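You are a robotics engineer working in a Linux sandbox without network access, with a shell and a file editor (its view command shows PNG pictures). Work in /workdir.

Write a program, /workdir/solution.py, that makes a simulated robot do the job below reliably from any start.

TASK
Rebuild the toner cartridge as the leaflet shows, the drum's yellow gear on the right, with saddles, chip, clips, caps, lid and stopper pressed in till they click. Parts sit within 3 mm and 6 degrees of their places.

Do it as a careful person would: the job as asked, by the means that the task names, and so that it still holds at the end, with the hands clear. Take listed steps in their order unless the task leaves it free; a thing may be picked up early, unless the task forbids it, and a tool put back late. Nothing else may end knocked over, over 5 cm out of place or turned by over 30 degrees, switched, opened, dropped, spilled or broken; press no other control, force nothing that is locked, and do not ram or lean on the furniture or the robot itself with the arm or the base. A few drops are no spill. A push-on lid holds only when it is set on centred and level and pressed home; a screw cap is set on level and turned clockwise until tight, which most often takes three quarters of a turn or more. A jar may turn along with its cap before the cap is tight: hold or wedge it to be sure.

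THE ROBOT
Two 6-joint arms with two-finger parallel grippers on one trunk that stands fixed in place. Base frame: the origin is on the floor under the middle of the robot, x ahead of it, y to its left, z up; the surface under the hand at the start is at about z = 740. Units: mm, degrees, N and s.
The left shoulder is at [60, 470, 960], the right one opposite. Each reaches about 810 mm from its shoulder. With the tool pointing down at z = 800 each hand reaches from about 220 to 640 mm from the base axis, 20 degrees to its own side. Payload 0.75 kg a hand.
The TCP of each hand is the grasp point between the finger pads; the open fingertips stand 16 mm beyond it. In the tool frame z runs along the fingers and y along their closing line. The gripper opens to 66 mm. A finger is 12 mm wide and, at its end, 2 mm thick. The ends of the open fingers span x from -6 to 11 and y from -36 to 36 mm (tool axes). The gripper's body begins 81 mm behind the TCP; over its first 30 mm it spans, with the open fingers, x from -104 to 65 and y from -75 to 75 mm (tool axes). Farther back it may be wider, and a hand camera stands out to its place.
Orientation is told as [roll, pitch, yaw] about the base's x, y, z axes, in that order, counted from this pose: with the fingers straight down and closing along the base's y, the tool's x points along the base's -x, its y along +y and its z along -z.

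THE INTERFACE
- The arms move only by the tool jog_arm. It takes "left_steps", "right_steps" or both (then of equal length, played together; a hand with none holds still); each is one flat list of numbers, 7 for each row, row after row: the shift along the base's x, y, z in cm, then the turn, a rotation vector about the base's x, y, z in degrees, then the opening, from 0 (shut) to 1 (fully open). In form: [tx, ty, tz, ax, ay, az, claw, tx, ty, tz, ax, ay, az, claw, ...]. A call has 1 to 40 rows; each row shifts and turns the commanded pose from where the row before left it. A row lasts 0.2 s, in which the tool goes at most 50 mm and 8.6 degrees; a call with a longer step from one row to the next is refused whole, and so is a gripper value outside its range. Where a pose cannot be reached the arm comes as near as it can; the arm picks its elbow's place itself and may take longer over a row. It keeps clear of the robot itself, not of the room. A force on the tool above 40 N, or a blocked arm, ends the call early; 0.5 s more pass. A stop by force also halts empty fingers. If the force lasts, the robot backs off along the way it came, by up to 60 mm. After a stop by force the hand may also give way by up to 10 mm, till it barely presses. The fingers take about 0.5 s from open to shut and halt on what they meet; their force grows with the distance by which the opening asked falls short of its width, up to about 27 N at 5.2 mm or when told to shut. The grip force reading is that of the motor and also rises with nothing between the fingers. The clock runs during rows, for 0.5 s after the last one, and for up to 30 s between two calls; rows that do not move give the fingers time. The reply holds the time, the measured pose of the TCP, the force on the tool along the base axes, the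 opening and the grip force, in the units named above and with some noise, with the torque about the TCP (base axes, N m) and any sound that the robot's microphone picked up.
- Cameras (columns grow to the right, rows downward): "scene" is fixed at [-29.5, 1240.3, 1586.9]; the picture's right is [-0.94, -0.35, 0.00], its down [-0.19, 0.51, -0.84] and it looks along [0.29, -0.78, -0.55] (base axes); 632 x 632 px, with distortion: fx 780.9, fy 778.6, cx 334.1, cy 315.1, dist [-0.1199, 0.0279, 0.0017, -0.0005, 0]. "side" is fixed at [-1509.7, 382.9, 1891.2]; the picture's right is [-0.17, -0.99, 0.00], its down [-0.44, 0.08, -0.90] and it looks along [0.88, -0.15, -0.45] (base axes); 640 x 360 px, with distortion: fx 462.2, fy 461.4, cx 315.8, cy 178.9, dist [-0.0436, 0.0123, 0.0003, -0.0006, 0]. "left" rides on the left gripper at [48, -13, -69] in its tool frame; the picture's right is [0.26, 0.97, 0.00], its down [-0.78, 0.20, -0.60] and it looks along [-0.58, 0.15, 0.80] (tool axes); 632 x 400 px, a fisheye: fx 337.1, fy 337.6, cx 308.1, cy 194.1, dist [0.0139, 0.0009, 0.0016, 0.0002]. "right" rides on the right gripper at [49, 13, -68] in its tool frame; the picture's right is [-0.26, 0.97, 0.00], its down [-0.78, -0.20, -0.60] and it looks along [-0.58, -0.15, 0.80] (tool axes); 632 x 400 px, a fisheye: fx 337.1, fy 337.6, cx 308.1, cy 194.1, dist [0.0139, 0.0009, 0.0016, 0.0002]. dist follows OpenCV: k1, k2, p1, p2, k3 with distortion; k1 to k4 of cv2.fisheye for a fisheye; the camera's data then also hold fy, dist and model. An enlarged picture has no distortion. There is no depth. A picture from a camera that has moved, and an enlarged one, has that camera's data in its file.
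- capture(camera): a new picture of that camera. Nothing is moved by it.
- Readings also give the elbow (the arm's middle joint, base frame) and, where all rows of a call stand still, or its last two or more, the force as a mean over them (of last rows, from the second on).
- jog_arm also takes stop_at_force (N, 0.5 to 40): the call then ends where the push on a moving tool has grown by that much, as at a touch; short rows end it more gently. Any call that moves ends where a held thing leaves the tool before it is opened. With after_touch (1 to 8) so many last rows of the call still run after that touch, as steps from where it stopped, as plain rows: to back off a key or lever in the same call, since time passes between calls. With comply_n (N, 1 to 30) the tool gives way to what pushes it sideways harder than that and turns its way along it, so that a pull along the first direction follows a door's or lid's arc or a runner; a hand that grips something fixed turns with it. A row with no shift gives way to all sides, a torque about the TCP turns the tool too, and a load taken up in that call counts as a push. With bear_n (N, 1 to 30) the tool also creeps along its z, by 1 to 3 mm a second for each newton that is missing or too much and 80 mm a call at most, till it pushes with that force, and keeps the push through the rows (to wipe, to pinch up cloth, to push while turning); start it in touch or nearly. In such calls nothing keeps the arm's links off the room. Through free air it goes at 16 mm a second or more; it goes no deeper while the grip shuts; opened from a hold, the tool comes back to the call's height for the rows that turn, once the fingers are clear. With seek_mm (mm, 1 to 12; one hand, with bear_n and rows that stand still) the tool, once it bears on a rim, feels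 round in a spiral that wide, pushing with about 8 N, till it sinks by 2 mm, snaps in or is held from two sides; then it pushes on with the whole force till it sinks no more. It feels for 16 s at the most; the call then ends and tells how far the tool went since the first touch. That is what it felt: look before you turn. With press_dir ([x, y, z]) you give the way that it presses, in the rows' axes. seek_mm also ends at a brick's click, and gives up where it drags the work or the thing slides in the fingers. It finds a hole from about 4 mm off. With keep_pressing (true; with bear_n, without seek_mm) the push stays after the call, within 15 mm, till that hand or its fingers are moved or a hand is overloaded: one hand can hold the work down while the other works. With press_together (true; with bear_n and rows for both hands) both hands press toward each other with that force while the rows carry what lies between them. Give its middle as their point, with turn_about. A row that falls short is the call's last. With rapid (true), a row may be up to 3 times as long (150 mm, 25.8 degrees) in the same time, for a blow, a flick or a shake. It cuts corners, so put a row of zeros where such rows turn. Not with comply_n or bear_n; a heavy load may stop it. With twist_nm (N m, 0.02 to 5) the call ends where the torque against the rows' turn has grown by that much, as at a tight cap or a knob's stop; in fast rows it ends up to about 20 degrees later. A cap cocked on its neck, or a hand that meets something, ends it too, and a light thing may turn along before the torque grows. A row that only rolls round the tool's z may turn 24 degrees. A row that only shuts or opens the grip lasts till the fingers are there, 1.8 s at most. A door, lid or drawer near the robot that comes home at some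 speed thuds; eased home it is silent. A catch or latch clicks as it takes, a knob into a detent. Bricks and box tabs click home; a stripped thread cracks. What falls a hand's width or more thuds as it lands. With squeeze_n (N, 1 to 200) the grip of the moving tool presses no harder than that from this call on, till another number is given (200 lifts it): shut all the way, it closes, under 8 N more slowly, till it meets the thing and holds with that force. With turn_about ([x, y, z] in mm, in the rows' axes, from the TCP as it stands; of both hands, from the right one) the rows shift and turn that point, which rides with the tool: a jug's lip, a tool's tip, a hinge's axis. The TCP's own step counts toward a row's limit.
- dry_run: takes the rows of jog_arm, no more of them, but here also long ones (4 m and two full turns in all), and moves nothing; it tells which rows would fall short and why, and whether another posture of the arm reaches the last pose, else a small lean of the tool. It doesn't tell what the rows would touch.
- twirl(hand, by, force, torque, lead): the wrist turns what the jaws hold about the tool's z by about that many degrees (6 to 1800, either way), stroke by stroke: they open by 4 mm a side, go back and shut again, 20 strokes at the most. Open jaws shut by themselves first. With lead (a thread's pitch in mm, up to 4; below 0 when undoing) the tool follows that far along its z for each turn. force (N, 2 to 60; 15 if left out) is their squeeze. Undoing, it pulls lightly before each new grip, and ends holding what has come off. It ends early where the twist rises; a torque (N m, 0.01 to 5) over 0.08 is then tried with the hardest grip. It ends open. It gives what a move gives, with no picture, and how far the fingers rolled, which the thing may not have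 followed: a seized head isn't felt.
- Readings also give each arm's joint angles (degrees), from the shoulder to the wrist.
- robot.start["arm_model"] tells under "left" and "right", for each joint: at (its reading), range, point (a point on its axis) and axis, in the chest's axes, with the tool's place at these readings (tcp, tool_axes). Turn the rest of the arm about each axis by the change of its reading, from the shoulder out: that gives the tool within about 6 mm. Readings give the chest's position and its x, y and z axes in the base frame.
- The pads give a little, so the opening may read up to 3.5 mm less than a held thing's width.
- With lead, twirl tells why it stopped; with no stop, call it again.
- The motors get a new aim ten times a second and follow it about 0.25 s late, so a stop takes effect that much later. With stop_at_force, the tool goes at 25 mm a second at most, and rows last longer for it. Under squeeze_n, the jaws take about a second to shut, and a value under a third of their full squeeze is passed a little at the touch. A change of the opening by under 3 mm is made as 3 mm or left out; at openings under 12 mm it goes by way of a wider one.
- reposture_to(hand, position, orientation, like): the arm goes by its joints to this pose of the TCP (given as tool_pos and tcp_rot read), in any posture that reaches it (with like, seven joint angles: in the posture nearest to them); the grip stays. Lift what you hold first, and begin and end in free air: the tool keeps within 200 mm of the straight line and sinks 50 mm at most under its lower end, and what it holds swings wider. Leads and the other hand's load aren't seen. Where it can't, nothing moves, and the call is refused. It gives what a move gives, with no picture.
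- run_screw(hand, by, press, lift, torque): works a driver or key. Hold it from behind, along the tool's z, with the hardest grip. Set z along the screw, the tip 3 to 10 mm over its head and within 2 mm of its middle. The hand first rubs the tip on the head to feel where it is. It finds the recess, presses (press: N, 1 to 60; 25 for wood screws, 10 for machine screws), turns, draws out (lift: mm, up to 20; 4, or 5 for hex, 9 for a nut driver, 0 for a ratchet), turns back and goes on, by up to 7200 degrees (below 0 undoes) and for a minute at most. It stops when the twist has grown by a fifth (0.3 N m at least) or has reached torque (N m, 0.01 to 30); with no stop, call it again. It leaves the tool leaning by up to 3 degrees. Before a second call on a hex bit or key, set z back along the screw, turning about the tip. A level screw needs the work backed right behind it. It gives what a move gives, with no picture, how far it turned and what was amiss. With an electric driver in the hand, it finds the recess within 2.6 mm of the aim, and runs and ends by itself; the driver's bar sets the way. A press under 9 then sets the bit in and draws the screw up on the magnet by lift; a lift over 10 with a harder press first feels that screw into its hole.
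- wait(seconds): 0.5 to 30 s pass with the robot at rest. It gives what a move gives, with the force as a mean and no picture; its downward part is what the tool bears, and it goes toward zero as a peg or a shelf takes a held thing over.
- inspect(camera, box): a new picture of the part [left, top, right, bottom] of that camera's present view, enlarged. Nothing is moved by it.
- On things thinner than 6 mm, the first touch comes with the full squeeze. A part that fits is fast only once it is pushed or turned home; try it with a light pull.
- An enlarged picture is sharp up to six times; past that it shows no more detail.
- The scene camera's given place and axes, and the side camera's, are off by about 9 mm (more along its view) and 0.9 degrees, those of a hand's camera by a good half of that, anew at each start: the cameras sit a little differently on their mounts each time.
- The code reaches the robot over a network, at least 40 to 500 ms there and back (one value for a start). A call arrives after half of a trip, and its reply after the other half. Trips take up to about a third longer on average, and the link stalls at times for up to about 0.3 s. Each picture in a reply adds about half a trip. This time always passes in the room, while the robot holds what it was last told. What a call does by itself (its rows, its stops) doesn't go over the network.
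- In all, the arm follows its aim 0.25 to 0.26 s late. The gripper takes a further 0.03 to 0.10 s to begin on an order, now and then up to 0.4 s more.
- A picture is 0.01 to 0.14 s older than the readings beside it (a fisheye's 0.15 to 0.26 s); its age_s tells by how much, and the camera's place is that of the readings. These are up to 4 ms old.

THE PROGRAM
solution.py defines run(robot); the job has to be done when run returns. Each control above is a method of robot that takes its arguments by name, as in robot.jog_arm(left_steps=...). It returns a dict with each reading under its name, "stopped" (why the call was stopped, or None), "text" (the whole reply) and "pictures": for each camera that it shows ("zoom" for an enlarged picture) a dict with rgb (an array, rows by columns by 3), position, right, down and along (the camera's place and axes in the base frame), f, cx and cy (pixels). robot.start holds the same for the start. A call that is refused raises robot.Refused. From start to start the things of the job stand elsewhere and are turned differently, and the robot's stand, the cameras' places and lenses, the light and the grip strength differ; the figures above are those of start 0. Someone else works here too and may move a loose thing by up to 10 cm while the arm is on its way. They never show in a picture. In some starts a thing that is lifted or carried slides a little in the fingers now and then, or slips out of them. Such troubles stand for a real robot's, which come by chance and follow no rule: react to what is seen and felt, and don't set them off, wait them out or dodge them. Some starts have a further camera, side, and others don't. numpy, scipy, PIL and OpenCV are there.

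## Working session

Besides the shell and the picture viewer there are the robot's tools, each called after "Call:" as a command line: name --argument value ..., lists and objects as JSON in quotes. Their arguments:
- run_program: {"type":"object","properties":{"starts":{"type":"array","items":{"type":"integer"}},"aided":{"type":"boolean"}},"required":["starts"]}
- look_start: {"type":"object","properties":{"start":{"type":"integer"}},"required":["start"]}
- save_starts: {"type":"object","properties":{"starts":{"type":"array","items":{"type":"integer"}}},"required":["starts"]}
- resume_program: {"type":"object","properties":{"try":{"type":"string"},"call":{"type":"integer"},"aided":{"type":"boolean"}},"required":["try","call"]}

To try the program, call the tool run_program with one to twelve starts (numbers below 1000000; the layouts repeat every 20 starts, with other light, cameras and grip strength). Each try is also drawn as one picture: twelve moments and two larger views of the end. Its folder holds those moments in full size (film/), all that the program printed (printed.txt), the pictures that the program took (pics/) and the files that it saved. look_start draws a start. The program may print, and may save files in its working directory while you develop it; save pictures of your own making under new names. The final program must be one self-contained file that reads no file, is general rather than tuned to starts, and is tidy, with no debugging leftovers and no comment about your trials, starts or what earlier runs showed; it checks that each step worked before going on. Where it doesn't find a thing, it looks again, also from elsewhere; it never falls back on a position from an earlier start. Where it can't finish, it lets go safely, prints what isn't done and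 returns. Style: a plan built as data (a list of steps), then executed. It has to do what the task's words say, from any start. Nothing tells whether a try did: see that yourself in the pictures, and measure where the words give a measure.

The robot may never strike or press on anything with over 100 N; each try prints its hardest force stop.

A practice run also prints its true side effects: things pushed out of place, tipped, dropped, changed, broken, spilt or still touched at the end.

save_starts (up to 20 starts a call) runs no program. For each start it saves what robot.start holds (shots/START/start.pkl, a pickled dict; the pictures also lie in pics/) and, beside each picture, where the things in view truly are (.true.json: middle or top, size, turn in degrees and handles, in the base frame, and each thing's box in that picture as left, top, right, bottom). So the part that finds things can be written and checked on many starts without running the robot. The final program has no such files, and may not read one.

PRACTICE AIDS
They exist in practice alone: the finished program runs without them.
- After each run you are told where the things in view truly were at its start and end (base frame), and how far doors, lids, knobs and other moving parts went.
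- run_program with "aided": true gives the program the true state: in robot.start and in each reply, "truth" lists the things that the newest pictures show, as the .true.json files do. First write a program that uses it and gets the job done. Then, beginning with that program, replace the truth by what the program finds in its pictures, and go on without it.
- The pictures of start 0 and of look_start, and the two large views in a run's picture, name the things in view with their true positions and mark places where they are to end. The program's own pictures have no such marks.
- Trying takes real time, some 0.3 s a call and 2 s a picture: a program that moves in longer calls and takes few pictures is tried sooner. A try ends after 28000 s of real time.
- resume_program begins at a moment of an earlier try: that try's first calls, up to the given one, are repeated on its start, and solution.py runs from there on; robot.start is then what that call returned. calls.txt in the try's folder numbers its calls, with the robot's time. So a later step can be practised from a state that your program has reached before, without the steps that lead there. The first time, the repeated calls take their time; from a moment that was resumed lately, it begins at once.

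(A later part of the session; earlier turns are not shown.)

```bash
cd /workdir; cat dev/src/70_senses.py
```

```text
# ---------------------------------------------------------------- calibrating and finding

# The shell's pose in the frame of an arm's camera, at these joint readings.
Sight = namedtuple('Sight', 'arm reading local')
WORKTOP = np.array([(180, -580), (740, 580)])


def flat(pose):
    """The pose set level on the table."""
    return shift(*pose[:2, 3], TABLE) @ turn(Z * heading(pose[:, 0]))


def spun(pose, pivot, angle):
    return moved_about(pose, pivot, np.r_[0, 0, 0, 0, 0, angle])


def likeness(part, shot, pose, found):
    """How like that part a fitted thing looks, by the share of its edges that was found and by its colours."""
    unlike = shot.colour_match(part.solid, pose, part.kind.unlike) if part.kind.unlike else 0
    return found + 0.4 * shot.colour_match(part.solid, pose) - unlike


def matches(part, guesses, shot, reach, most, *known):
    """Scores and poses of a thing that lies on something, fitted from the best guesses and from any known poses."""
    solid, long = part.solid, part.kind.long
    fits = [fit(solid, pose, [shot], (5, 5, 1.5, 0.3, 0.3, 3 if long else 8), 4 if long else 2)
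            for pose in [*known, *slide(solid, guesses, shot, reach)[:most]]]
    LOG('      matches', np.array([(found, shot.colour_match(solid, pose)) for pose, found in fits]).ravel())
    return [(likeness(part, shot, pose, found), pose) for pose, found in fits]


def leaning(part, pose, shot):
    """The score and the pose of a thing that lies about so, but with one side up on a neighbour."""
    solid, long, middle = part.solid, part.kind.long, apply(pose, part.solid.middle)
    axes = np.array([pose[:3, 0], -pose[:3, 0]]) if long else about(Z, 60)[:, :3, 0]
    guesses = [moved_about(pose, middle, np.r_[0, 0, 0, axis * angle]) for axis in axes for angle in (0, 16, 32)]
    guesses = [shift(Z * (solid.bottom(pose) - solid.bottom(guess))) @ guess for guess in guesses]
    fits = [fit(solid, guess, [shot], (5, 5, 4, 10, 10, 8), 4 if long else 2) for guess in slide(solid, guesses, shot, 8)[:4]]
    return max(((likeness(part, shot, *result), result[0]) for result in fits), key=lambda result: result[0], default=(0, pose))


class Senses(Rig):
    """The rig, able to learn its own errors and to find the things."""

    def measure_mount(self, arm):
        """Find where the camera truly sits on the hand, from the look of the fingers."""
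        edges = FingerEdges(arm.gap)
        for _ in range(4):
            tool = arm.tool
            shot = self.shoot(arm, apply(tool, edges.rows[::8, :3]))
            shot.screens = []
            ray = unit(apply(tool, edges.middle) - shot.eye)
            guesses = slide(edges, [shift(ray * d) @ tool for d in range(-15, 16, 3)], shot, 16, ray)
            seen, found = max((fit(edges, pose, [shot], (9, 9, 9, 0.4, 0.4, 0.4), 2.5) for pose in guesses[:3]),
                              key=lambda result: result[1])
            LOG('mount', arm.hand, found, (inv(seen) @ shot.camera)[:3, 3] - arm.mount[:3, 3])
            if found > 0.75:
                arm.mount = arm.seen_mount = inv(seen) @ shot.camera
                return
            self.travel(arm, shift(60, 70 * arm.side, 0) @ tool)
        raise Trouble('the %s camera does not show the fingers' % arm.hand)

    def scan(self, low, high, times):
        """Wide pictures that show each spot of this stretch of the table so many times, as far as they can."""
        def spots(pitch):
            return np.array([(low[0] + (high[0] - low[0]) * u, low[1] + (high[1] - low[1]) * v, TABLE)
                             for u in spaced(high[0] - low[0], pitch) for v in spaced(high[1] - low[1], pitch)])

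        cells, options, shots = spots(30), [], []
        for arm, spot in product(self.arms, spots(130)):
            poses, strain = self.viewpoints(arm, spot, (330,), (0, 20))
            for pose in self.random.permutation(poses[strain < 1])[:14]:
                view = View(arm.lens, pose @ arm.mount, fingers(pose, FULL_GAP, 4))
                options.append((arm, pose, view.sees(cells) & (unit(view.eye - cells)[:, 2] > 0.68)))
        wanted, chosen = np.full(len(cells), times), []
        while options and len(chosen) < 14:
            arm, pose, seen = options.pop(np.argmax([(wanted[seen] ** 2).sum() for _, _, seen in options]))
            if (wanted[seen] ** 2).sum() < max(2, len(cells) / 60):
                break
            if not touches(arm.bodies(arm.solve(pose), FULL_GAP), self.obstacles(), 20):
                wanted = np.maximum(wanted - seen, 0)
                chosen.append((arm, pose))
        for arm in self.arms:
            for pose in sorted((pose for a, pose in chosen if a is arm), key=lambda pose: arm.solve(pose)[5]):
                self.look_from(arm, pose)
                shots.append(self.shoot(arm, but=[self.shell, self.rack, *self.parts]))
            self.park(arm)
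        return shots

    def shell_in(self, shot, guesses, doubt):
        """The shell's pose as one shot has it when the camera's own is doubt mm off, and how well it fits."""
        solid = self.shell.solid
        ray = unit(apply(guesses[0], solid.middle) - shot.eye)
        spread = (-1, -0.5, 0, 0.5, 1) if doubt > 6 else (0,)
        guesses = [moved_about(pose, apply(pose, solid.middle), np.r_[ray * far / 2, ray * roll / 7] * doubt)
                   for pose in guesses for far in spread for roll in spread]
        fits = [fit(solid, pose, [shot], (20, 20, 20, 5, 5, 5), 5) for pose in slide(solid, guesses, shot, doubt + 5, ray)[:4]]
        pose, _ = max(fits, key=lambda result: result[1], default=(guesses[0], 0))
        return fit(solid, pose, [shot], (20, 20, 20, 5, 5, 5), 2.5)

    def shell_anywhere(self, arm):
        """Find the shell wherever it stands in the view of an arm's camera."""
        shell = self.shell
        _, pose = sightings(shell.solid, shell.kind.rests[0], [self.shoot(arm, but=[shell])], 1)[0]
        shot = self.shoot(arm, bounds(shell.solid, pose, 25))
        flipped = spun(pose, apply(pose, shell.solid.middle), 180)
        return max((self.shell_in(shot, [guess], 35) for guess in (pose, flipped)), key=lambda result: result[1])

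    def calibrate(self):
        """Find the joints' offsets and the shell, from pictures of the shell in many postures."""
        shell, (left, right), sights = self.shell, self.arms, []
        for arm in self.arms:
            self.park(arm)
        for arm in self.arms:
            self.measure_mount(arm)
        shell.pose = None
        shell.pose = sightings(shell.solid, shell.kind.rests[0], self.scan((330, -300), (680, 300), 1), 1)[0][1]
        for arm, wanted in ((left, 7), (right, 7), (left, 8)):
            failed = []
            while (good := sum(sight.arm is arm for sight in sights)) < wanted:
                def sameness(arm, poses):
                    postures = failed + [sight.reading for sight in sights if sight.arm is arm]
                    gaps = [np.linalg.norm((arm.solve(poses) - q) / (25, 30, 40, 45, 40, 90), axis=1) for q in postures]
                    return sum(4 * np.exp(-gap ** 2 / 3) for gap in gaps)

                leans = (0, 20, 35, 48) if good else (0, 20, 30)
                self.face([arm], apply(shell.pose, grid_over(Z * 25, 110, 45)), (240, 300), leans, [shell], sameness, 0.75)
                shot = self.shoot(arm, bounds(shell.solid, shell.pose, 10 if good > 2 else 30))
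                pose, found = self.shell_in(shot, [shell.pose], (45, 30, 20, 10)[min(good, 3)]) if sights else (None, 0)
                if found < 0.5:
                    pose, found = self.shell_anywhere(arm)
                LOG('calib', arm.hand, found, arm.angles, step_between(shell.pose, pose))
                if found < 0.5:
                    failed.append(arm.reading)
                    if len(failed) > 4:
                        raise Trouble('the %s camera cannot make out the shell' % arm.hand)
                    continue
                sights.append(Sight(arm, arm.reading, inv(shot.camera) @ pose))
                if self.solve_offsets(sights, pose) > 6:
                    raise Trouble('the shell has been moved')
            self.park(arm)

    def solve_offsets(self, sights, latest):
        """Set the joint offsets, the cameras' slight turns and the shell's pose that explain the sights best.
        Returns the worst misfit in mm."""
        def unpack(x):
            errors = {arm: (e[:6], moved_about(arm.seen_mount, FingerEdges.middle, np.r_[0, 0, 0, e[6:]]))
                      for arm, e in zip(self.arms, x[3:].reshape(2, 9))}
            return shift(x[0], x[1], TABLE) @ turn(Z * x[2]), errors

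        def misfits(pose, errors):
            return np.array([step_between(pose, arm.forward(reading + errors[arm][0]) @ errors[arm][1] @ local)
                             for arm, reading, local in sights])

        def residuals(x):
            seen = misfits(*unpack(x)) / (0.7, 0.7, 0.7, 0.25, 0.25, 0.2)
            soften = (1 + (seen ** 2).sum(1, keepdims=True) / 12) ** -0.35
            return np.r_[(seen * soften).ravel(), x[3:] / np.tile((0.6, 0.8, 0.8, 2, 2, 3, 0.2, 0.2, 0.2), 2)]

        start = np.r_[latest[:2, 3], heading(latest[:, 0]), np.ravel([np.r_[arm.offset, 0, 0, 0] for arm in self.arms])]
        self.shell.pose, errors = unpack(least_squares(residuals, start).x)
        for arm in self.arms:
            arm.aim = arm.aim + errors[arm][0] - arm.offset
            arm.offset, arm.mount = errors[arm]
        LOG('  solved', [a.offset for a in self.arms], np.linalg.norm(misfits(self.shell.pose, errors)[:, :3], axis=1).max(), np.sqrt((misfits(self.shell.pose, errors) ** 2).mean(0)))
        return np.linalg.norm(misfits(self.shell.pose, errors)[:, :3], axis=1).max()

    def survey(self):
        """Find the table's edge, the rack, the parts, and whatever else stands at the back."""
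        shots = self.scan(*WORKTOP, 2)
        DUMP('survey', shots)
        self.edge = table_edge(shots) + 6
        self.background = [UNKNOWN._replace(pose=shift(self.shell.middle[0] - 480, 0, 0))]
        _, self.rack.pose = sightings(self.rack.solid, self.rack.kind.rests[0], shots, 1)[0]
        self.rack.pose, _ = fit(self.rack.solid, self.rack.pose, shots, (8, 8, 0.1, 0.05, 0.05, 4), 10)
        LOG('edge', self.edge, 'rack', self.rack.middle, _)
        for part in self.parts[::-1]:
            if part.kind.striking:
                self.search(part, shots)
        self.covered = sum(chart(shots, TABLE, ['table', 'shade']).values()) < 0.4
        self.outline_background()
        for part in sorted(self.parts, key=lambda part: (not part.kind.long, part.solid.pieces[0].paint == 'pale')):
            if not part.kind.striking:
                self.search(part, shots)

    def outline_background(self):
        """What covers the back of the table and is no thing of the job is kept clear of, as a wall."""
        cells = table_cells(TABLE + 2)
        for solid, pose, _ in self.things():
            local = apply(inv(pose), cells)
            self.covered &= ((local < solid.low - 28) | (local > solid.high + 28)).any(1).reshape(CELLS)
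        crowded = self.covered.reshape(CELLS[0] // 8, 8, -1, 4).mean((1, 3)) > 0.45
        corners = CORNER + CELL * np.argwhere(crowded[:-1] & crowded[1:]) * (8, 4)
        corners = [(x, y) for x, y in corners if x > 520 and abs(y) < 480]
        fronts = {y: max(min(x for x, beside in corners if 0 <= k * (beside - y) < 65) for k in (-1, 1)) for _, y in corners}
        pieces = [prism(1, y - 3, y + 13, [(x - 14, TABLE), (900, TABLE), (900, 990), (x + 40, 990)]) for y, x in fronts.items()]
        self.background = [Body(Solid(pieces, 200), np.eye(4))] if pieces else []
        LOG('background', {int(y): int(x) for y, x in sorted(fronts.items())[::3]})

    def search(self, part, shots):
        """Look closely at the likeliest places in these shots till the part is found there."""
        kind, part.pose = part.kind, None
        cells = table_cells(TABLE + 2).reshape(*CELLS, 3)
        allowed = (cells[..., 0] > self.edge) & (cells[..., 0] < 760) & (np.abs(cells[..., 1]) < 580)
        if self.background and not kind.striking:
            allowed &= [clearance(row, self.background) > 20 for row in cells]
        known, least, candidates, tried = self.things([self.rack]), 0.45 if kind.long else 0.08, [], []
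        for rest in kind.rests[:2]:
            for score, pose in sightings(kind.solid, rest, shots, 4, known, allowed):
                merit, pose = self.laid(kind, pose, shots) if kind.long else (0, pose)
                candidates.append((score + merit, pose))
        for score, pose in sorted(candidates, key=lambda candidate: -candidate[0]):
            middle = apply(pose, kind.solid.middle)
            if score > least and len(tried) < 6 and all(np.linalg.norm(middle - other) > 12 for other in tried):
                tried.append(middle)
                part.pose = pose
                LOG('candidate', kind.name, score, middle)
                if self.examine(part):
                    return True
                part.pose = None
        return False

    def examine(self, part):
        """Look closely at where the part should lie, and from other sides while it is in doubt how; whether it is there."""
        long, sides = part.kind.long, []

        def side(arm, poses):
            return unit((poses @ arm.mount)[..., :2, 3] - part.middle[:2])

        def sameness(arm, poses):
            return sum(3 * (side(arm, poses) @ other) ** 2 for other in sides)

        for _ in range(2):
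            arm = self.face(self.arms, bounds(part.solid, part.pose, 2 if long else 12), (260, 320) if long else (170, 210),
                            (0, 15, 30) if long else (20, 32), [part], sameness, 0.85 if long else 0.99)
            lead = arm and self.recognise(part, self.shoot(arm, bounds(part.solid, part.pose, 20), [part]))
            if lead is None:
                break
            sides.append(side(arm, arm.tool))
            if lead > 0.06:
                break
        part.sure = bool(sides)
        return part.sure

    def recognise(self, part, shot):
        """Fit the part to a shot in the way of lying that fits best. Returns its lead over any other, or None.
        A way that looks the same all round has but one guess, so it is tried again where the best fit has the part."""
        def fitted(likely, guesses, most, *known):
            return [(score + likely, score, shift(Z * apply(guesses[0] - pose, solid.middle)[2]) @ pose)
                    for score, pose in matches(part, guesses, shot, 14, most, *known)]

        def best():
            return max(results, key=lambda result: result[0], default=(0, 0, part.pose))

        kind, solid = part.kind, part.solid
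        if kind.long:
            ways = [(0, [spun(part.pose, part.middle, half + angle) for angle in (0, -3, 3)]) for half in (0, 180)]
        else:
            spot = shift(*part.middle[:2], solid.bottom(part.pose) - TABLE)
            ways = [(0.1 * (k < 2), spot @ kind.turnings(rest, 140 / solid.radius)) for k, rest in enumerate(kind.rests)]
        results = [result for way in ways for result in fitted(*way, 1 if kind.long else 4)]
        for likely, guesses in ways:
            if len(guesses) == 1:
                results += fitted(likely, guesses, 0, shift(*apply(best()[2] - guesses[0], solid.middle)[:2], 0) @ guesses[0])
        rank, score, pose = best()
        lead = rank - max((other for other, _, rival in results if not kind.alike(pose, rival)), default=0)
        if 0.3 < score < 0.75 and (tilted := leaning(part, pose, shot))[0] > 0.9:
            LOG('  leaning', score, tilted[0], step_between(pose, tilted[1]))
            score, pose = tilted
        LOG('  recognise', kind.name, score, lead, apply(pose, solid.middle), pose[2, :3], round(heading(pose[:, 0])))
        DUMP('recognise', (kind.name, shot, part.pose, pose))
        if score > (0.62 if kind.long else 0.72):
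            part.pose = pose
            return lead

    def last_look(self, part, arm):
        """Fit the part, lying as it did, to a shot from the hand that is about to take it."""
        shot = self.shoot(arm, bounds(part.solid, part.pose, 14))
        step = 2 if part.kind.long else 7
        guesses = [spun(part.pose, part.middle, angle) for angle in (0, -step, step)]
        score, pose = max(matches(part, guesses, shot, 9, 3, part.pose),
                          key=lambda result: result[0] - 0.015 * distance(part.solid, result[1], part.pose))
        LOG('  last look', part.name, score, step_between(part.pose, pose))
        DUMP('recognise', (part.name, shot, part.pose, pose))
        if score < 0.6:
            raise Trouble('the %s is not where it was' % part.name)
        part.pose = pose

    def share_on_rack(self, pose):
        """How much of a roller's length is over the rack."""
        local = apply(inv(self.rack.pose) @ pose, np.outer(np.linspace(-110, 110, 11), X))
        return (np.abs(local[:, :2]) < (87, 106)).all(1).mean()

    def settled(self, kind, pose):
        """How a thing is likeliest to lie when it has come down from this pose."""
        rest = kind.rests[int(kind.rolls and self.share_on_rack(pose) > 0)]
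        return shift(*apply(pose, kind.solid.middle)[:2], 0) @ turn(Z * heading(pose[:, 0])) @ rest

    def laid(self, kind, pose, shots):
        """Fit a long part to wide shots; returns how likely it is to lie so, and its pose.
        A roller is likeliest to lie on the rack, else on the table, or it leans from the one to the other."""
        pose, found = fit(kind.solid, pose, shots, (8, 8, 0.1, 0.05, 0.05, 3), 8)
        share = kind.rolls and self.share_on_rack(pose)
        if 0 < share < 0.5:
            pose, found = fit(kind.solid, pose, shots, (8, 8, 6, 3, 3, 3), 8)
            return found, pose
        supported = abs(self.settled(kind, pose)[2, 3] - pose[2, 3]) < RACK / 2
        return found + supported * (0.2 if share else 0.1), pose

    def locate(self, part):
        """Find a part again: where it was, round about there, then all over the table."""
        stretches, reach = [WORKTOP], 110 + part.solid.radius
        if part.pose is not None:
            stretches.insert(0, np.clip(part.middle[:2] + [[-reach], [reach]], *WORKTOP))
        if part.pose is None or not self.examine(part):
            if not any(self.search(part, self.scan(*stretch, 2)) for stretch in stretches):
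                raise Trouble('the %s is nowhere to be seen' % part.name)
        self.outline_background()

    def find_shell(self):
        """Take a close look at the shell where it should stand or, failing that, where wide pictures suggest.
        Returns the arm that looked."""
        shell = self.shell
        for attempt in range(3):
            if attempt:
                shell.pose = sightings(shell.solid, shell.kind.rests[0], self.scan((250, -330), (680, 330), 1), 1)[0][1]
            shell.pose = flat(shell.pose)
            leans = (0, 15, 30) if attempt else (0, 15)
            arm = self.face(self.arms, apply(shell.pose, grid_over(Z * 25, 120, 55)), (260, 320), leans, [shell])
            if arm:
                pose, found = (self.shell_anywhere(arm) if attempt else
                               self.shell_in(self.shoot(arm, bounds(shell.solid, shell.pose, 20)), [shell.pose], 10))
                LOG('find shell', found, step_between(shell.pose, pose))
                if found > 0.5:
                    shell.pose, shell.sure = flat(pose), True
                    return arm
        raise Trouble('the shell is nowhere to be seen')

    def catch_up(self):
        """Find whatever may not be where it was last seen."""
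        if not self.shell.sure:
            self.find_shell()
        for part in self.parts:
            if not part.sure and not part.fitted:
                self.locate(part)
```

```bash
cd /workdir; cat dev/src/30_parts.py dev/src/40_arm.py
```

```text
# ---------------------------------------------------------------- the things of the job
# Each is drawn as it sits in the cartridge: x to the right, y from the front to the back, z up.

def shell_pieces():
    def tower(x0, x1, y0, y1, front, back, knee, top):
        return prism(0, x0, x1, [(y0, 4), (y1, 4), (y1, knee), (y1 - back, top), (y0 + front, top), (y0, knee)])

    def pocket(x, y, half_x, half_y, wall, top):
        def section(middle, half, k):
            return [(middle + k * (half + out), z) for out, z in ((0, 4), (wall, 4), (wall, top), (1, top), (0, top - 1.6))]
        return ([prism(1, y - half_y - wall, y + half_y + wall, section(x, half_x, k)) for k in (-1, 1)]
                + [prism(0, x - half_x, x + half_x, section(y, half_y, k)) for k in (-1, 1)])

    end = [box(122, 132, -58.1, -37, 4, 21.8), tower(122, 132, -37, -21.3, 0, 2, 37, 40),
           box(122, 132, -21.3, -12.5, 4, 28), tower(122, 132, -12.5, 0.75, 2, 2, 37, 40),
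           box(122, 132, 0.75, 7.55, 4, 24), tower(122, 132, 7.55, 16.7, 2, 0, 37, 40),
           box(122, 132, 16.7, 20.1, 4, 30), box(129, 132, 20.1, 58.3, 4, 32),
           tower(117.4, 129, 22.1, 35.85, 0, 2.5, 20, 24), box(117.4, 129, 35.85, 42.6, 4, 13),
           tower(117.4, 129, 42.6, 55.25, 2.5, 0, 20, 24), box(105.85, 118.2, -54.7, -42.3, 4, 29.8),
           rod(2, 29.8, 41, 2.1, at=(112, -48.5), shiny=True), *pocket(108, -27.95, 6.25, 7.25, 2.6, 9)]
    end += [rod(2, 40, 47, 2.3, at=(127.5, y), taper=0.9) for y in (-28.9, 12.2)]
    end += [box(x - 0.5, x + 0.5, -58.1, 20.1, 4, 5) for x in (16.1, 48.3, 80.5)]
    rest = [box(-132, 132, -60.8, 58.3, 0.4, 4), box(-132, 132, -60.8, -58.1, 4, 21.8), box(-129, 129, 20.1, 22.1, 4, 32),
            box(-129, 129, 55.25, 58.3, 4, 32), box(-85.9, -53.8, -77.1, -60.8, 0.4, 4),
            *pocket(-69.85, -69.05, 10.3, 4.3, 3, 12)]
    return [p._replace(paint='black') for p in mirrored(end) + rest]


def saddle_pieces(paint):
    prong = prism(0, -6, 6, [(3.4, 9.5), (7, 9.5), (7, 15), (4.85, 15), (3.4, 12.9)], paint)
    return [box(-6, 6, -7, 7, 0, 9.5, paint), *mirrored([prong], 1)]


SHAPES = {
    'shell': shell_pieces(),
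    'rack': [box(-85, 85, -104, 104, 0, 4, 'wood'), *mirrored([box(63, 77, -100, 100, 4, 20)._replace(shiny=True)])],
    'white saddle': saddle_pieces('pale'),
    'blue saddle': saddle_pieces('blue'),
    'chip': [box(-10, 10, -3.9, 3.9, 0, 22, 'green'), *mirrored(mirrored([box(1.5, 7.6, -4.05, -3.9, 11, 19.1)]), 1)],
    'charge roller': [rod(0, -100.7, 100.7, 6, 'black'), rod(0, -114, 114, 3, shiny=True)],
    'developer roller': [rod(0, -113, 113, 7, 'brown'), *mirrored([rod(0, 113, 121.2, 6.7, 'white')]),
                         rod(0, -131, 131, 3, shiny=True)],
    'drum': [rod(0, -113, 113, 12, 'teal'), rod(0, 113, 121.2, 11.6, 'yellow'), rod(0, -121.2, -113, 12, 'black'),
             rod(0, -131, 131, 4, shiny=True)],
    'auger': [rod(0, -112.5, 112.5, 4.6, 'white'), *mirrored([rod(0, 112.5, 115.5, 6.3, 'white')]),
              rod(0, -127, 127, 2.9, 'white')],
    'lid': [box(-128.6, 128.6, -16.2, 16.2, 0, 5, 'black'), box(-132, 132, -19, 19, 5, 9, 'black'),
            box(-32, 32, -7, 7, 9, 21, 'blue'), box(-102, -58, -8, 8, 9, 9.1, 'white'),
            rod(2, 9, 9.1, 12.5, at=(85, 0)), rod(2, 9.1, 9.2, 7.3, at=(85, 0))],
    'wiper': [box(-120, 120, -9, 9, 0, 2, 'pale'), box(-94.7, 94.7, -9, -7.4, 2, 12), box(-104, 104, 9, 17.8, 0, 1.9, 'amber'),
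              *mirrored([rod(2, 2, 2.1, 3.2, at=(112, 0))])],
    'stopper': [rod(2, 0, 6, 7, 'red'), rod(2, 6, 8.5, 11, 'red'), rod(2, 8.5, 20, 8, 'red'), rod(2, 20, 21, 8, 'red', taper=1)],
    'cap': [box(-6, 6, -26, 26, 0, 7.8, 'grey'), box(-5.7, 5.7, -25.7, 25.7, 7.8, 11.6, 'grey'),
            rod(2, 11.6, 18.5, 2.4, 'grey'), rod(2, 18.5, 20, 2.4, 'grey', taper=0.9),
            *mirrored([rod(2, -0.1, 0, 2.9, at=(0, 20.6))], 1)],
    'clip': [rod(2, 0, 9, 6.55, 'yellow'), rod(2, 9, 12, 6.45, 'yellow'), rod(2, 12, 13, 6.45, 'yellow', taper=1),
             rod(2, -0.1, 0, 2.8)],
    'cover': [box(-134, 134, -24, 24, 7, 9.5, 'orange'), *mirrored([box(-116, 116, 22, 24, 0, 7, 'orange')], 1),
              *mirrored([rod(2, 9.5, 9.6, 3.2, at=(127.5, 0))])],
}
RACK = 16.0


def upright(up):
    """The turn that brings a direction to the vertical."""
    up = unit(np.array(up, float))
    axis = np.cross(up, Z) if abs(up[2]) < 1 else X
    return turn(unit(axis) * np.degrees(np.arccos(up[2])))


def about(axis, step, through=(0, 0, 0)):
    return np.array([shift(through) @ turn(axis * a) @ shift(-np.array(through)) for a in np.arange(0, 360, step)])


class Kind:
    """What is known of a kind of thing.

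    ups: the directions that may point up where it lies, the likeliest first
    same: the turns that leave it as it was
    grips: where the fingers may meet it: (middle, closing direction, width)
    unlike: the paint of another kind that has the same shape
    striking: whether it is large and dark or coloured enough not to be taken for a piece of the leaflet
    """

    def __init__(self, name, ups, same, grips, rolls=False, unlike=None):
        self.name, self.same, self.grips, self.rolls, self.unlike = name, same, grips, rolls, unlike
        self.long = max(np.ptp(np.r_[p.a, p.b], axis=0).max() for p in SHAPES[name]) > 100
        self.striking = self.long and SHAPES[name][0].paint != 'white'
        self.solid = Solid(SHAPES[name], 1.5 if self.long else 0.6)
        self.rests = [self.lying(upright(up)) for up in ups]
        self.rests += [shift(Z * RACK) @ self.rests[0]] if rolls else []

    def turnings(self, rest, step):
        """The rest turned about the vertical in such steps, without those that look alike."""
        alike = np.sum(self.same[:, :3, :3] @ rest[2, :3] @ rest[2, :3] > 0.999)
        return about(Z, step)[:max(1, round(360 / step / alike))] @ rest

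    def alike(self, a, b):
        """Whether two poses are turned the same way, as far as it matters."""
        return np.trace((inv(a) @ b @ self.same)[:, :3, :3], axis1=1, axis2=2).max() > 2.8

    def lying(self, R):
        """The pose, so turned, on the table with its middle over the origin."""
        middle = apply(R, self.solid.middle)
        return shift(-middle[0], -middle[1], TABLE - round(self.solid.bottom(R) * 2 - 0.4) / 2) @ R


def along(reach, y, z, width):
    return [((x, y, z), Y, width) for x in (0, -reach / 3, reach / 3, -2 * reach / 3, 2 * reach / 3, -reach, reach)]


def roller(name, width, reach, ends_alike=True):
    same = np.concatenate([about(X, 10) @ end for end in (TWICE if ends_alike else ONCE)])
    return Kind(name, [Z], same, along(reach, 0, 0, width), rolls=True)


ONCE, TWICE, ROUND = about(Z, 360), about(Z, 180), about(Z, 15)
KINDS = {kind.name: kind for kind in [
    Kind('shell', [Z], ONCE, along(60, -59.4, 15, 2.7) + along(60, 56.8, 25, 3) + along(60, 39.2, 30, 38.2)
         + [((x, -6, 33), X, 10) for x in (-127, 127)]),
    Kind('rack', [Z], TWICE, []),
    *[Kind(name, [X, Z, Y, -Z], TWICE, [((2, 0, 11.5), Y, 14), ((0, 0, 9), Y, 14), ((0, 0, 6), X, 12)], unlike=other)
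      for name, other in (('white saddle', 'blue'), ('blue saddle', 'white'))],
    Kind('chip', [-Y, Z, X, -Z], TWICE, [((0, -2, 16), X, 20), ((0, -1, 6), X, 20), ((0, 0, 11), X, 20), ((0, 0, 13), Y, 8)]),
    roller('charge roller', 12, 51), roller('developer roller', 14, 51), roller('drum', 24, 51, False), roller('auger', 14, 90),
    Kind('lid', [Z], ONCE, along(21, 0, 17.5, 14) + along(90, 0, 7.5, 38)),
    Kind('wiper', [Z], ONCE, along(75, -8.2, 9.5, 1.6)),
    Kind('stopper', [Z, (1, 0, -0.25), -Z], ROUND, [((0, 0, 16), Y, 16), ((0, 0, 2), Y, 14)]),
    Kind('cap', [X, Z, Y, (0.8, 0, -0.6)], TWICE, [((0, 0, 7), Y, 52), ((0, 0, 7), X, 12)]),
    Kind('clip', [Z, X, -Z], ROUND, [((0, 0, 7), Y, 13)]),
    Kind('cover', [Z], TWICE, along(96, 0, 8, 48)),
]}
# The shell slides by any of its walls, but hangs level only from the middle of its divider.
HANGING_SHELL = Kind('shell', [Z], ONCE, along(9, 21.1, 28, 2.7))


class Part:
    """A thing of the job: where it belongs in the shell's frame, and where it was last seen.

    entry: how high above its seat it first meets what guides it there
    push: the most force in N with which it is pressed till it clicks; none for a part that is only laid in
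    drop: how high above its seat it is let go, since the fingers have no room lower down
    button: where on it the fingertips may press, if not on the middle of its top
    """

    def __init__(self, kind, seat=(0, 0, 0), entry=0.0, push=0, drop=0.0, button=None):
        self.kind, self.seat, self.entry, self.push, self.drop = KINDS[kind], shift(seat), entry, push, drop
        self.name, self.solid = kind, self.kind.solid
        self.button = shift(button or Z * self.solid.high[2])
        self.ends = np.array([self.solid.middle + X * k * self.solid.high[0] * self.kind.long for k in (-1, 1)])
        self.pose = None
        self.sure = self.fitted = False
        self.failed = []

    @property
    def middle(self):
        return apply(self.pose, self.solid.middle)

    @property
    def body(self):
        return Body(self.solid, self.pose)

# ---------------------------------------------------------------- the arms

UPPER_ARM, FOREARM, HAND = np.hypot(300, 60), 300.0, 199.75
CRANK = np.degrees(np.arctan2(60, 300))
LOWEST = np.array([-120, -95, 30, -150, 15, -165])
HIGHEST = np.array([120, 66, 170, 150, 118, 165])
SAG = np.array([0, -1.5, -0.3, 0, -0.15, 0])
STICTION = np.array([0.22, 0.68, 0.28, 0.08, 0.05, 0.2])
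STIFFNESS = np.array([43, 265, 227, 78, 37, 10.4])
FULL_GAP = 66.0
STILL = [np.zeros(6)]

FINGER_SECTIONS = [rectangle(-1.8, 7.8, 0, 1.6, 16),
                   np.array([(-16.5, 4.3, -28), (17.5, 4.3, -28), (17.5, 19.5, -28), (-11.5, 19.5, -28)]),
                   rectangle(-24, 25, 6.3, 26, -46), rectangle(-24, 27, 7.5, 28, -58), rectangle(-18, 24, 7.5, 22, -68)]
FINGER = Solid([Piece(a, b) for a, b in zip(FINGER_SECTIONS, FINGER_SECTIONS[1:])], 1.5)
PALM = Solid([box(-18, 24, -74, 74, -98, -68), box(42, 65, -25, 25, -95, -70), box(-28, 28, -28, 28, -200, -98),
              prism(1, -22, 22, [(-98.5, -95.7), (-60.5, -113.5), (-20, -110), (-20, -134), (-70, -134), (-108, -116.5)])], 4)
UPPER_LINK = Solid([box(-45, 45, -45, 45, 60, UPPER_ARM + 35)], 10)
FORE_LINK = Solid([box(-30, FOREARM + 30, -35, 35, -30, 30)], 10)


class FingerEdges:
    """The edges of both fingers that show in the hand's own camera."""
    CORNERS = np.array([(15.7, 16.1, -20.2), (7.9, 1.58, 16.2), (7.8, 0.18, 15.95), (-1.65, -0.08, 15.2), (-13.5, 3.1, -19.8)])
    middle, radius = np.array([3, 0, 8.0]), 10.0

    def __init__(self, gap):
        rows = np.array([np.r_[a + (b - a) * s + Y * gap / 2, unit(b - a)] for a, b in zip(self.CORNERS, self.CORNERS[1:])
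                         for s in spaced(np.linalg.norm(b - a), 0.5)])
        self.rows = np.r_[rows, rows * [1, -1, 1, 1, -1, 1]]

    def outline(self, eye, most):
        return np.split(thinned(self.rows, most), 2, 1)


def fingers(tool, gap, margin=0.0):
    return [Body(FINGER, tool @ np.diag([1, k, 1, 1]) @ shift(Y * gap / 2), margin) for k in (1, -1)]


def clicks_in(reply):
    """A catch snaps as it takes and pops as it lets go."""
    return re.findall(r'\b(?:snap|pop)\b', reply['text'])


class Arm:
    """One arm. Joint angles are true ones (readings plus offset) unless they are named otherwise."""

    def __init__(self, robot, hand, sounds):
        self.robot, self.hand, self.sounds = robot, hand, sounds
        self.side = 1.0 if hand == 'right' else -1.0
        self.shoulder = np.array([60, -470 * self.side, 960.0])
        self.mount = shift(47.8, 12.67 * self.side, -69.45) @ turn(Z * (90 + 14.9 * self.side)) @ turn(X * -36.67)
        self.seen_mount = self.mount
        self.offset = np.zeros(6)
        self.opening = FULL_GAP
        self.lens = robot.start['pictures'][hand]
        self.twin = self.held = self.grasp = None
        self.note(robot.start)
        self.aim = self.angles

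    def note(self, reply):
        tool = np.eye(4)
        tool[:3, :3] = Rotation.from_euler('xyz', reply[self.hand + '_tcp_rot'], degrees=True).as_matrix() * [-1, 1, -1]
        tool[:3, 3] = reply[self.hand + '_tool_pos']
        self.reading = self.solve(tool)
        self.gap = reply[self.hand + '_finger_gap']
        self.reply = reply

    @property
    def angles(self):
        return self.reading + self.offset

    @property
    def tool(self):
        return self.forward(self.angles)

    def frames(self, q):
        """The poses of the upper arm at the shoulder, the forearm at the elbow, the wrist and the tool."""
        upper = shift(self.shoulder) @ turn(Z * self.side * q[0]) @ turn(Y * (q[1] + CRANK))
        fore = upper @ shift(0, 0, UPPER_ARM) @ turn(Y * (q[2] - CRANK - 90))
        wrist = fore @ shift(FOREARM, 0, 0) @ turn(X * self.side * q[3]) @ turn(Y * q[4]) @ turn(X * self.side * q[5])
        return upper, fore, wrist, wrist @ shift(HAND, 0, 0) @ turn(Y * 90)

    def forward(self, q):
        return self.frames(q)[3]

    def bodies(self, q, gap):
        upper, fore, _, tool = self.frames(q)
        return fingers(tool, gap) + [Body(PALM, tool, 4), Body(FORE_LINK, fore, 10), Body(UPPER_LINK, upper, 10)]

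    def load(self, q):
        """The body of what the hand holds, in a list."""
        return [Body(self.held.solid, self.forward(q) @ inv(self.grasp))] if self.held else []

    def lowest(self, q):
        return min(solid.bottom(pose) for solid, pose, _ in self.bodies(q, self.gap) + self.load(q))

    def solve(self, T):
        """Joint angles for one tool pose or a stack of them; the elbow is straight where it is too far."""
        x, z = T[..., :3, 0], T[..., :3, 2]
        w = T[..., :3, 3] - HAND * z - self.shoulder
        d = np.minimum(np.linalg.norm(w, axis=-1), UPPER_ARM + FOREARM - 1e-6)
        swing = np.arctan2(w[..., 1], w[..., 0])
        inner = np.arccos(np.clip((UPPER_ARM ** 2 + d * d - FOREARM ** 2) / (2 * UPPER_ARM * d), -1, 1))
        lift = np.arctan2(np.hypot(w[..., 0], w[..., 1]), w[..., 2]) - inner
        bend = np.arccos(np.clip((d * d - UPPER_ARM ** 2 - FOREARM ** 2) / (2 * UPPER_ARM * FOREARM), -1, 1))
        fore = np.stack([np.sin(lift + bend) * np.cos(swing), np.sin(lift + bend) * np.sin(swing),
                         np.cos(lift + bend)], -1)
        across = np.stack([-np.sin(swing), np.cos(swing), 0 * swing], -1)
        roll = np.arctan2((z * across).sum(-1), -(z * np.cross(fore, across)).sum(-1))
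        pitch = np.arccos(np.clip((z * fore).sum(-1), -1, 1))
        spin = np.arctan2((fore * np.cross(z, x)).sum(-1), -(fore * x).sum(-1))
        q = np.degrees(np.stack([swing, lift, bend, roll, pitch, spin], -1))
        return q * [self.side, 1, 1, self.side, 1, self.side] + [0, -CRANK, CRANK, 0, 0, 0]

    def strain(self, T):
        """How awkward tool poses are for this arm; infinite where they cannot be reached."""
        q = self.solve(T)
        room = np.minimum(q - LOWEST, HIGHEST - q)
        cost = (np.maximum(1 - room / [20, 10, 30, 40, 20, 20], 0) ** 2).sum(-1) + (q[..., 3] / 120) ** 2
        return np.where(room.min(-1) >= 0, cost, np.inf)

    def jacobian(self, point):
        """The step of a point that rides with the tool for a degree of each joint, as columns."""
        local = inv(self.tool) @ shift(point)
        return np.array([step_between(shift(point), self.forward(self.angles + 0.01 * e) @ local) for e in np.eye(6)]).T * 100

    def yielding(self, point, force):
        """How far each joint's command must lie beyond it for that point to push with that force."""
        return np.degrees(np.degrees(force @ self.jacobian(point)[:3] / 1000) / STIFFNESS)

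    def line(self, start, goal, pace=12.0):
        """Joint angles along a straight line that starts and ends gently; pace in mm a row."""
        step = step_between(start, goal)
        length = max(np.linalg.norm(step[:3]), np.linalg.norm(step[3:]) * 5)
        return [self.solve(nudge(start, step * s)) for s in eased(length / pace)]

    def sweep(self, start, goal, pace=30.0):
        """Joint angles that change evenly, starting and ending gently."""
        d = np.abs(goal - start)
        length = max(10 * np.hypot(d[0], d[1] + d[2] / 2) + 4 * (d[3] + d[4]), 5 * np.hypot(d[1:5].sum(), d[0] + d[5]))
        return [start + (goal - start) * s for s in eased(length / pace)]

    def follow(self, path, hold=False, trust=1.0):
        """Play joint angles. Each joint is led by as much as it sticks, and let go of at the end unless it is to hold.
        By what the joints then miss their goal, with so much trust, their commands were off."""
        at, way, aims = self.angles, np.zeros(6), []
        for q in path:
            moving = np.abs(q - at) > 0.03
            at, way = np.where(moving, q, at), np.where(moving, np.sign(q - at), way)
            aims.append(at + way * STICTION)
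        self.command(aims + [aims[-1]] * 2 + ([] if hold else [aims[-1], at]))
        self.aim = self.aim + trust * (self.angles - at)

    def advance(self, step):
        """Go on by a step the way that the joints already pull. Only rows that do not turn are followed finely."""
        change = self.solve(shift(step) @ self.tool) - self.angles
        count = max(1, round(np.linalg.norm(step) / 2))
        self.command([self.aim + change * k / count for k in range(1, count + 1)] + [self.aim + change] * 2, turning=False)

    def approach(self, goal, way, points, within):
        """Come up to a goal along a way, again and again till the points, given in the tool's frame, are on course."""
        start = shift(-way * 7) @ goal
        for attempt in range(12):
            self.follow(self.line(self.tool, start, 6) + self.line(start, goal, 3), hold=True, trust=0.6 if attempt else 1.0)
            miss = np.linalg.norm(np.cross(apply(self.tool, points) - apply(goal, points), way), axis=1).max()
            if miss < within * (1 + attempt / 10):
                break
        LOG('    approach', attempt + 1, miss)

    def relax(self):
        self.command([self.angles] * 2)

    def grip(self, opening):
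        self.opening = opening
        self.play(STILL * 3)

    def command(self, aims, turning=True):
        """Take the joints' commands through these angles."""
        poses = [self.forward(q - self.offset + SAG) for q in [self.aim, *aims]]
        rows, self.aim = [], aims[-1]
        for a, b in zip(poses, poses[1:]):
            step = step_between(a, b) * np.repeat([1, turning], 3)
            count = int(max(np.linalg.norm(step[:3]) / 48, np.linalg.norm(step[3:]) / 8.3)) + 1
            rows += [step / count] * count
        self.play(rows)

    def play(self, rows):
        """Send rows (mm and degrees)."""
        claw = float(np.clip(self.opening / FULL_GAP, 0, 1))
        for k in range(0, len(rows), 40):
            flat = [float(v) for row in rows[k:k + 40] for v in (*row[:3] / 10, *row[3:], claw)]
            self.note(self.robot.jog_arm(**{self.hand + '_steps': flat}))
            self.twin.note(self.reply)
            self.sounds += clicks_in(self.reply)
            if self.reply['stopped']:
                self.aim = self.angles
                raise Trouble('the %s arm was stopped: %s' % (self.hand, self.reply['stopped']))


def eased(rows):
    count = int(rows * 1.5) + 2
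    return (1 - np.cos(np.pi * np.arange(1, count + 1) / count)) / 2
```

```bash
cd /workdir; cat dev/src/60_rig.py; W=170 dev/sh.sh 059_start162 380 480
```

```text
# ---------------------------------------------------------------- moving about and looking

FURNITURE = _, PLATFORM, _ = [Body(Solid([piece], 200), np.eye(4)) for piece in (
    box(150, 1000, -1000, 1000, 600, TABLE), box(-400, 168, -700, 700, 600, 840), box(765, 1000, -1000, 1000, 600, 1000))]
UNKNOWN = Body(Solid([prism(1, -400, 400, [(560, TABLE), (800, TABLE), (800, 990), (620, 990)]),
                      box(100, 800, -700, 700, TABLE, TABLE + 42)], 200), np.eye(4))
FOOTPRINT = Solid([box(-132, 132, -61, 58.5, 0, 47), box(-86, -54, -77, -61, 0, 47)], 20)
DOWN = turn(Y * 180)
SHOULDER, ELBOW = np.eye(6)[1:3]
DETOURS = (0, 0), (6, 6), (0, 12), (12, 0), (12, 12), (22, 22), (35, 0), (35, 35)


def grid_over(middle, half_x, half_y):
    return middle + np.array([(x * half_x, y * half_y, 0) for x in (-1, 0, 1) for y in (-1, 0, 1)])


def bounds(solid, pose, margin=0.0):
    return apply(pose, list(product(*zip(solid.low - margin, solid.high + margin))))


class Rig:
    """Both arms among the things on the table."""

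    def __init__(self, robot, parts):
        self.robot, self.sounds = robot, []
        self.arms = [Arm(robot, hand, self.sounds) for hand in ('left', 'right')]
        self.arms[0].twin, self.arms[1].twin = self.arms[::-1]
        self.shell, self.parts = Part('shell'), parts
        self.rack, self.background = Part('rack'), [UNKNOWN]
        self.edge = self.covered = self.place = None
        self.random = np.random.default_rng(0)

    def latched(self, part=None):
        """Whether the fitted parts that click, and this one, have all been heard to, and none to come out since."""
        due = sum(other.push > 0 and (other.fitted or other is part) for other in self.parts)
        return self.sounds.count('snap') - self.sounds.count('pop') >= due

    def things(self, but=()):
        """The bodies of all that has been found, held things too. What is fitted counts as part of the shell."""
        for arm in self.arms:
            if arm.held:
                arm.held.pose = arm.tool @ inv(arm.grasp)
        return [p.body for p in [self.shell, self.rack, *self.parts] if p.pose is not None and not p.fitted and p not in but]

    def obstacles(self, but=()):
        return FURNITURE + self.background + self.things(but)

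    def clear(self, arm, path, margin, obstacles, gap):
        """Whether the arm, with what it holds, keeps that far from the obstacles and its twin along a path of joint angles."""
        other = arm.twin
        around = obstacles + [b._replace(margin=b.margin + 25) for b in other.bodies(other.angles, other.gap)]
        for q in path[::4] + path:
            links, load = arm.bodies(q, gap), arm.load(q)
            if touches(load, links[3:]) or touches(links + load, around, margin):
                return False
        return True

    def route(self, arm, goal):
        """A path of joint angles through free air to a tool pose, or None. It may rise at first and fall at last, by the
        shoulder alone or drawn in by the elbow, past what is already close at that end. If it can, it stays high."""
        def not_close_at(q):
            return [body for body in around if not touches(arm.bodies(q, arm.gap) + arm.load(q), [body], 7)]

        def free(path, obstacles, floor):
            beyond = [q for q in path if np.abs(q - start).max() > 2.5]
            return min(map(arm.lowest, path)) > floor and self.clear(arm, beyond, 7, obstacles, max(arm.gap, arm.opening))

        start, end, around = arm.angles, arm.solve(goal), self.obstacles([arm.held])
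        first, last = not_close_at(start), not_close_at(end)
        floors = min(arm.lowest(start) - 5, arm.lowest(end) - 5, TABLE + 80), TABLE
        for floor, joints, (rise, fall) in product(floors, (SHOULDER, SHOULDER - ELBOW), DETOURS):
            up, over = start - joints * rise, end - joints * fall
            legs = [(a, b, near) for a, b, near in ((start, up, first), (up, over, around), (over, end, last)) if (a != b).any()]
            in_range = min(up[1], over[1]) > LOWEST[1] - 5 and max(up[2], over[2]) < HIGHEST[2] + 5
            if in_range and all(free(arm.sweep(a, b, 18), near, floor) for a, b, near in legs):
                LOG('      fits route', floor, joints[2], rise, fall)
                return [q for a, b, _ in legs for q in arm.sweep(a, b, 20 if arm.held else 32)] or [end]

    def travel(self, arm, goal):
        path = self.route(arm, goal)
        if path is None and not self.parked(arm.twin):
            self.park(arm.twin)
            path = self.route(arm, goal)
        if path is None:
            raise Trouble('there is no free way for the %s arm' % arm.hand)
        arm.follow(path)

    def look_from(self, arm, goal):
        """Take an empty hand to a viewpoint, and its fingers out of the view."""
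        self.travel(arm, goal)
        if arm.opening < FULL_GAP:
            arm.grip(FULL_GAP)

    def parking(self, arm):
        return shift(300, -450 * arm.side, 960) @ DOWN

    def parked(self, arm):
        return np.linalg.norm(step_between(arm.tool, self.parking(arm))) < 40

    def park(self, arm):
        if not self.parked(arm):
            up, goal = arm.angles - SHOULDER * 15, self.parking(arm)
            arm.follow(self.route(arm, goal) or arm.sweep(arm.angles, up) + arm.sweep(up, arm.solve(goal)))

    def screens(self, arm, tool, gap, but):
        """What may stand in the view of an arm's camera."""
        other = arm.twin
        others = [b._replace(margin=b.margin * 1.5 + 1) for b in other.bodies(other.angles, other.gap)]
        return fingers(tool, gap, 0.25 if arm.held else 1.5) + others + [b._replace(margin=0.7) for b in self.things(but)]

    def shoot(self, arm, points=None, but=()):
        """A picture from an arm's camera, enlarged to take in the points if there are any; but: what is looked at."""
        camera = arm.tool @ arm.mount
        if points is None:
            reply = self.robot.capture(camera=arm.hand)
        else:
            size = np.array(arm.lens['rgb'].shape[1::-1])
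            uv = np.clip(pixels(arm.lens, apply(inv(camera), points)), 0, size)
            least = max(105, 60 * arm.lens['f'] / np.linalg.norm(np.mean(points, 0) - camera[:3, 3]))
            half = np.minimum(max(np.ptp(uv, axis=0).max(), least), size) / 2
            middle = np.clip((uv.min(0) + uv.max(0)) / 2, half, size - half)
            frame = [int(v) for v in (*(middle - half), *(middle + half))]
            reply = self.robot.inspect(camera=arm.hand, box=frame)
        self.sounds += clicks_in(reply)
        return Shot(reply['pictures'][arm.hand if points is None else 'zoom'], camera, self.screens(arm, arm.tool, arm.gap, but))

    def close_ups(self, arm, part):
        """Shots that show a part large: each end in view of a long one, all of a small one in that hand."""
        if not part.kind.long:
            return [self.shoot(arm, bounds(part.solid, part.pose, 8))] if arm.held else []
        return [self.shoot(arm, grid_over(end, 25, 25)) for end in apply(part.pose, part.ends)
                if self.share_seen(arm, arm.tool, arm.gap, end[None], [part, self.shell])]

    def viewpoints(self, arm, target, distances, leans):
        """Tool poses within reach whose camera has the target in front of it, with their strain."""
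        ray = apply(arm.mount @ turn(X * 11), Z) - arm.mount[:3, 3]
        spins = about(Z, 20) @ turn(X * 180) @ upright(ray) @ shift(-arm.mount[:3, 3])
        poses = np.concatenate([shift(target) @ turn(Z * side) @ turn(Y * lean) @ shift(Z * distance) @ spins
                                for distance in distances for lean in leans for side in range(0, 360, 30 if lean else 360)])
        strain = arm.strain(poses)
        return poses[strain < np.inf], strain[strain < np.inf]

    def share_seen(self, arm, tool, gap, points, but):
        return View(arm.lens, tool @ arm.mount, self.screens(arm, tool, gap, but)).sees(points).mean()

    def face(self, arms, points, distances, leans, but=(), dislike=None, enough=0.95):
        """Bring one of the arms to where its camera sees the points; returns that arm, or None."""
        target, options = points.mean(0), []
        for arm in arms:
            poses, cost = self.viewpoints(arm, target, distances, leans)
            cost += np.abs(arm.solve(poses) - arm.angles) @ [1, 1, 1, 1, 1, 0.5] / 400
            cost += dislike(arm, poses) if dislike else 0
            options += [(c, arm, pose) for c, pose in zip(cost, poses)]
        options.sort(key=lambda option: option[0])
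        for need in (enough, 0.75 * enough, 0.4 * enough):
            for _, arm, pose in options[:1000]:
                if (self.share_seen(arm, pose, FULL_GAP, points, but) >= need
                        and self.clear(arm, [arm.solve(pose)], 25, self.obstacles(), FULL_GAP)):
                    self.look_from(arm, pose)
                    return arm
[386] find shell 0.7 [-0.64 0.4 0.2 -0.08 -0.11 0.04]
[386] STATE 4
[386] STEP 4 fit the blue saddle
[386] plan blue saddle 3.06 R(276,-210,up2)38°w14=0.7 R(378,-187,up2)38°w14=2.4
[391] last look blue saddle 1.38 [0.08 0.06 -0.68 -0.04 0.04 0. ]
[391] take blue saddle right 26 [0.1 0.07 -0.7 -0.04 0.04 0. ]
[392] approach 1 0.26
[394] close in -0.98 [0.66 -0.84 -1.14]
[395] gripped 13.1 14 [-0.33 -1.91 -1.6 0. -0.07 0. ]
[397] in hand blue saddle 0.81 [0.65 -0.04 -0.14 0.24 6.35 0.53] 13.1 True
[400] shell [0.74 0.67 -0.38 -0.08 -0.05 0.05]
[400] in hand blue saddle 0.8 [0.13 0.02 -0.22 -0.05 0.1 0.05] 13.1 True
[400] joint 0.71 0.77 [0.56 0.68 -0.2 -0.17 -0.1 0.04]
[401] observer False 
[403] shell [-0.44 -1.04 0.08 -0.13 0.01 -0.02]
[403] in hand blue saddle 0.95 [0.54 -0.01 0.48 0.44 -5.93 -0.51] 13.1 True
[403] joint 0.71 0.91 [-0.35 -0.96 0.11 -0.17 0.05 -0.09]
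[404] approach 1 0.37
[405] down (0, 0) [-0.12 -0.07 3.41 -0.12 -0.07 3.41]
[406] press 4 [0.87 0.7 -3.02] [-2.8 -4.1 5.3] 13.1
[407] press 8 [1.21 0.95 -3.33] [-2.4 -3.6 14.3] 13.1
[408] press 12 [1.31 1.05 -3.43] [-5.1 -6.7 18.3] 13.1
[409] SAID ['heard: snap']
[409] press 16 [1.21 1.18 -3.73] [-2.2 -1.2 23.9] 13.1
[409] pressed True [-1.33 1.17 -0.32 -1.33 1.17 -0.32]
[410] SAID ['heard: pop']
[412] shell [0.17 1.36 -0.34 0.07 -0.03 0.35]
[412] in hand blue saddle 0.93 [0.01 0.01 0.08 -0.26 0.6 0.03] 13.1 True
[412] joint 0.71 0.89 [0.41 1.4 -0.3 0.14 -0.08 0.26]
[412] rests [-0.24 0.39 0.45 -0.24 0.39 0.45]
[418] find shell 0.68 [-0.38 -0.64 -0.05 -0.15 -0.13 -0.47]
[424] approach 3 0.52
[426] press 4 [-0.4 -0.09 -0.3 ] [-2.6 -1.2 9.8] 0.0
[427] press 8 [-2.33 -0.2 -1.03] [-2.9 -1.2 14.3] 0.0
[428] press 12 [-2.17 0.86 -0.87] [-2. 0.9 18.5] 0.0
[429] press 16 [-2.09 0.81 -0.92] [-3. -0.8 22. ] 0.0
[430] press 20 [-2.5 1.11 -0.82] [-2.1 0.4 25.1] 0.0
[431] press 24 [-2.24 1.93 -1.08] [1.1 2.9 30.2] 0.0
[432] press 28 [-2.36 1.51 -1. ] [-1. -0.5 34.5] 0.0
[432] pushed home blue saddle False [2.67 0.64 0.54]
[439] approach 4 0.49
[441] press 4 [0. -0.1 -0. ] [-1.5 -4.4 7.3] 0.0
[442] press 8 [0.12 -0.26 -0.24] [-2.2 -5.9 12.8] 0.0
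[443] press 12 [0.24 -0.23 -0.32] [2.8 4.3 17.7] 0.0
[444] press 16 [0.34 -0.26 -0.35] [-0.6 -0.1 21.3] 0.0
[445] press 20 [0.24 -0.26 -0.35] [-2.3 -5.1 24.5] 0.0
[446] press 24 [0.24 -0.32 -0.32] [0.4 0.1 29.1] 0.0
[446] pushed home chip False [0.24 -1.84 0.5 ]
[456] approach 4 0.5
[458] press 4 [-0.76 0.83 -1.99] [-0.4 0.9 5.2] 0.0
[459] press 8 [-0.74 0.83 -1.99] [-2.1 2.5 11.2] 0.0
[460] press 12 [-0.74 0.83 -2.09] [0.5 -0.1 15.5] 0.0
[461] press 16 [-0.74 0.83 -2.09] [-2.4 3.3 19.2] 0.0
[462] press 20 [-0.74 0.84 -2.19] [-0.9 1.6 22.7] 0.0
[463] press 24 [-0.74 0.84 -2.19] [0.9 -0.5 26.8] 0.0
[464] press 28 [-0.64 0.74 -2.29] [5.1 -6.2 30. ] 0.0
[464] pushed home white saddle False [0.51 0.47 0.91]
[465] TROUBLE fit the blue saddle: the blue saddle does not click home
[468] STEP 4 fit the blue saddle
[471] find shell 0.71 [0.74 0.35 0.64 -0.18 0.14 0.25]
```

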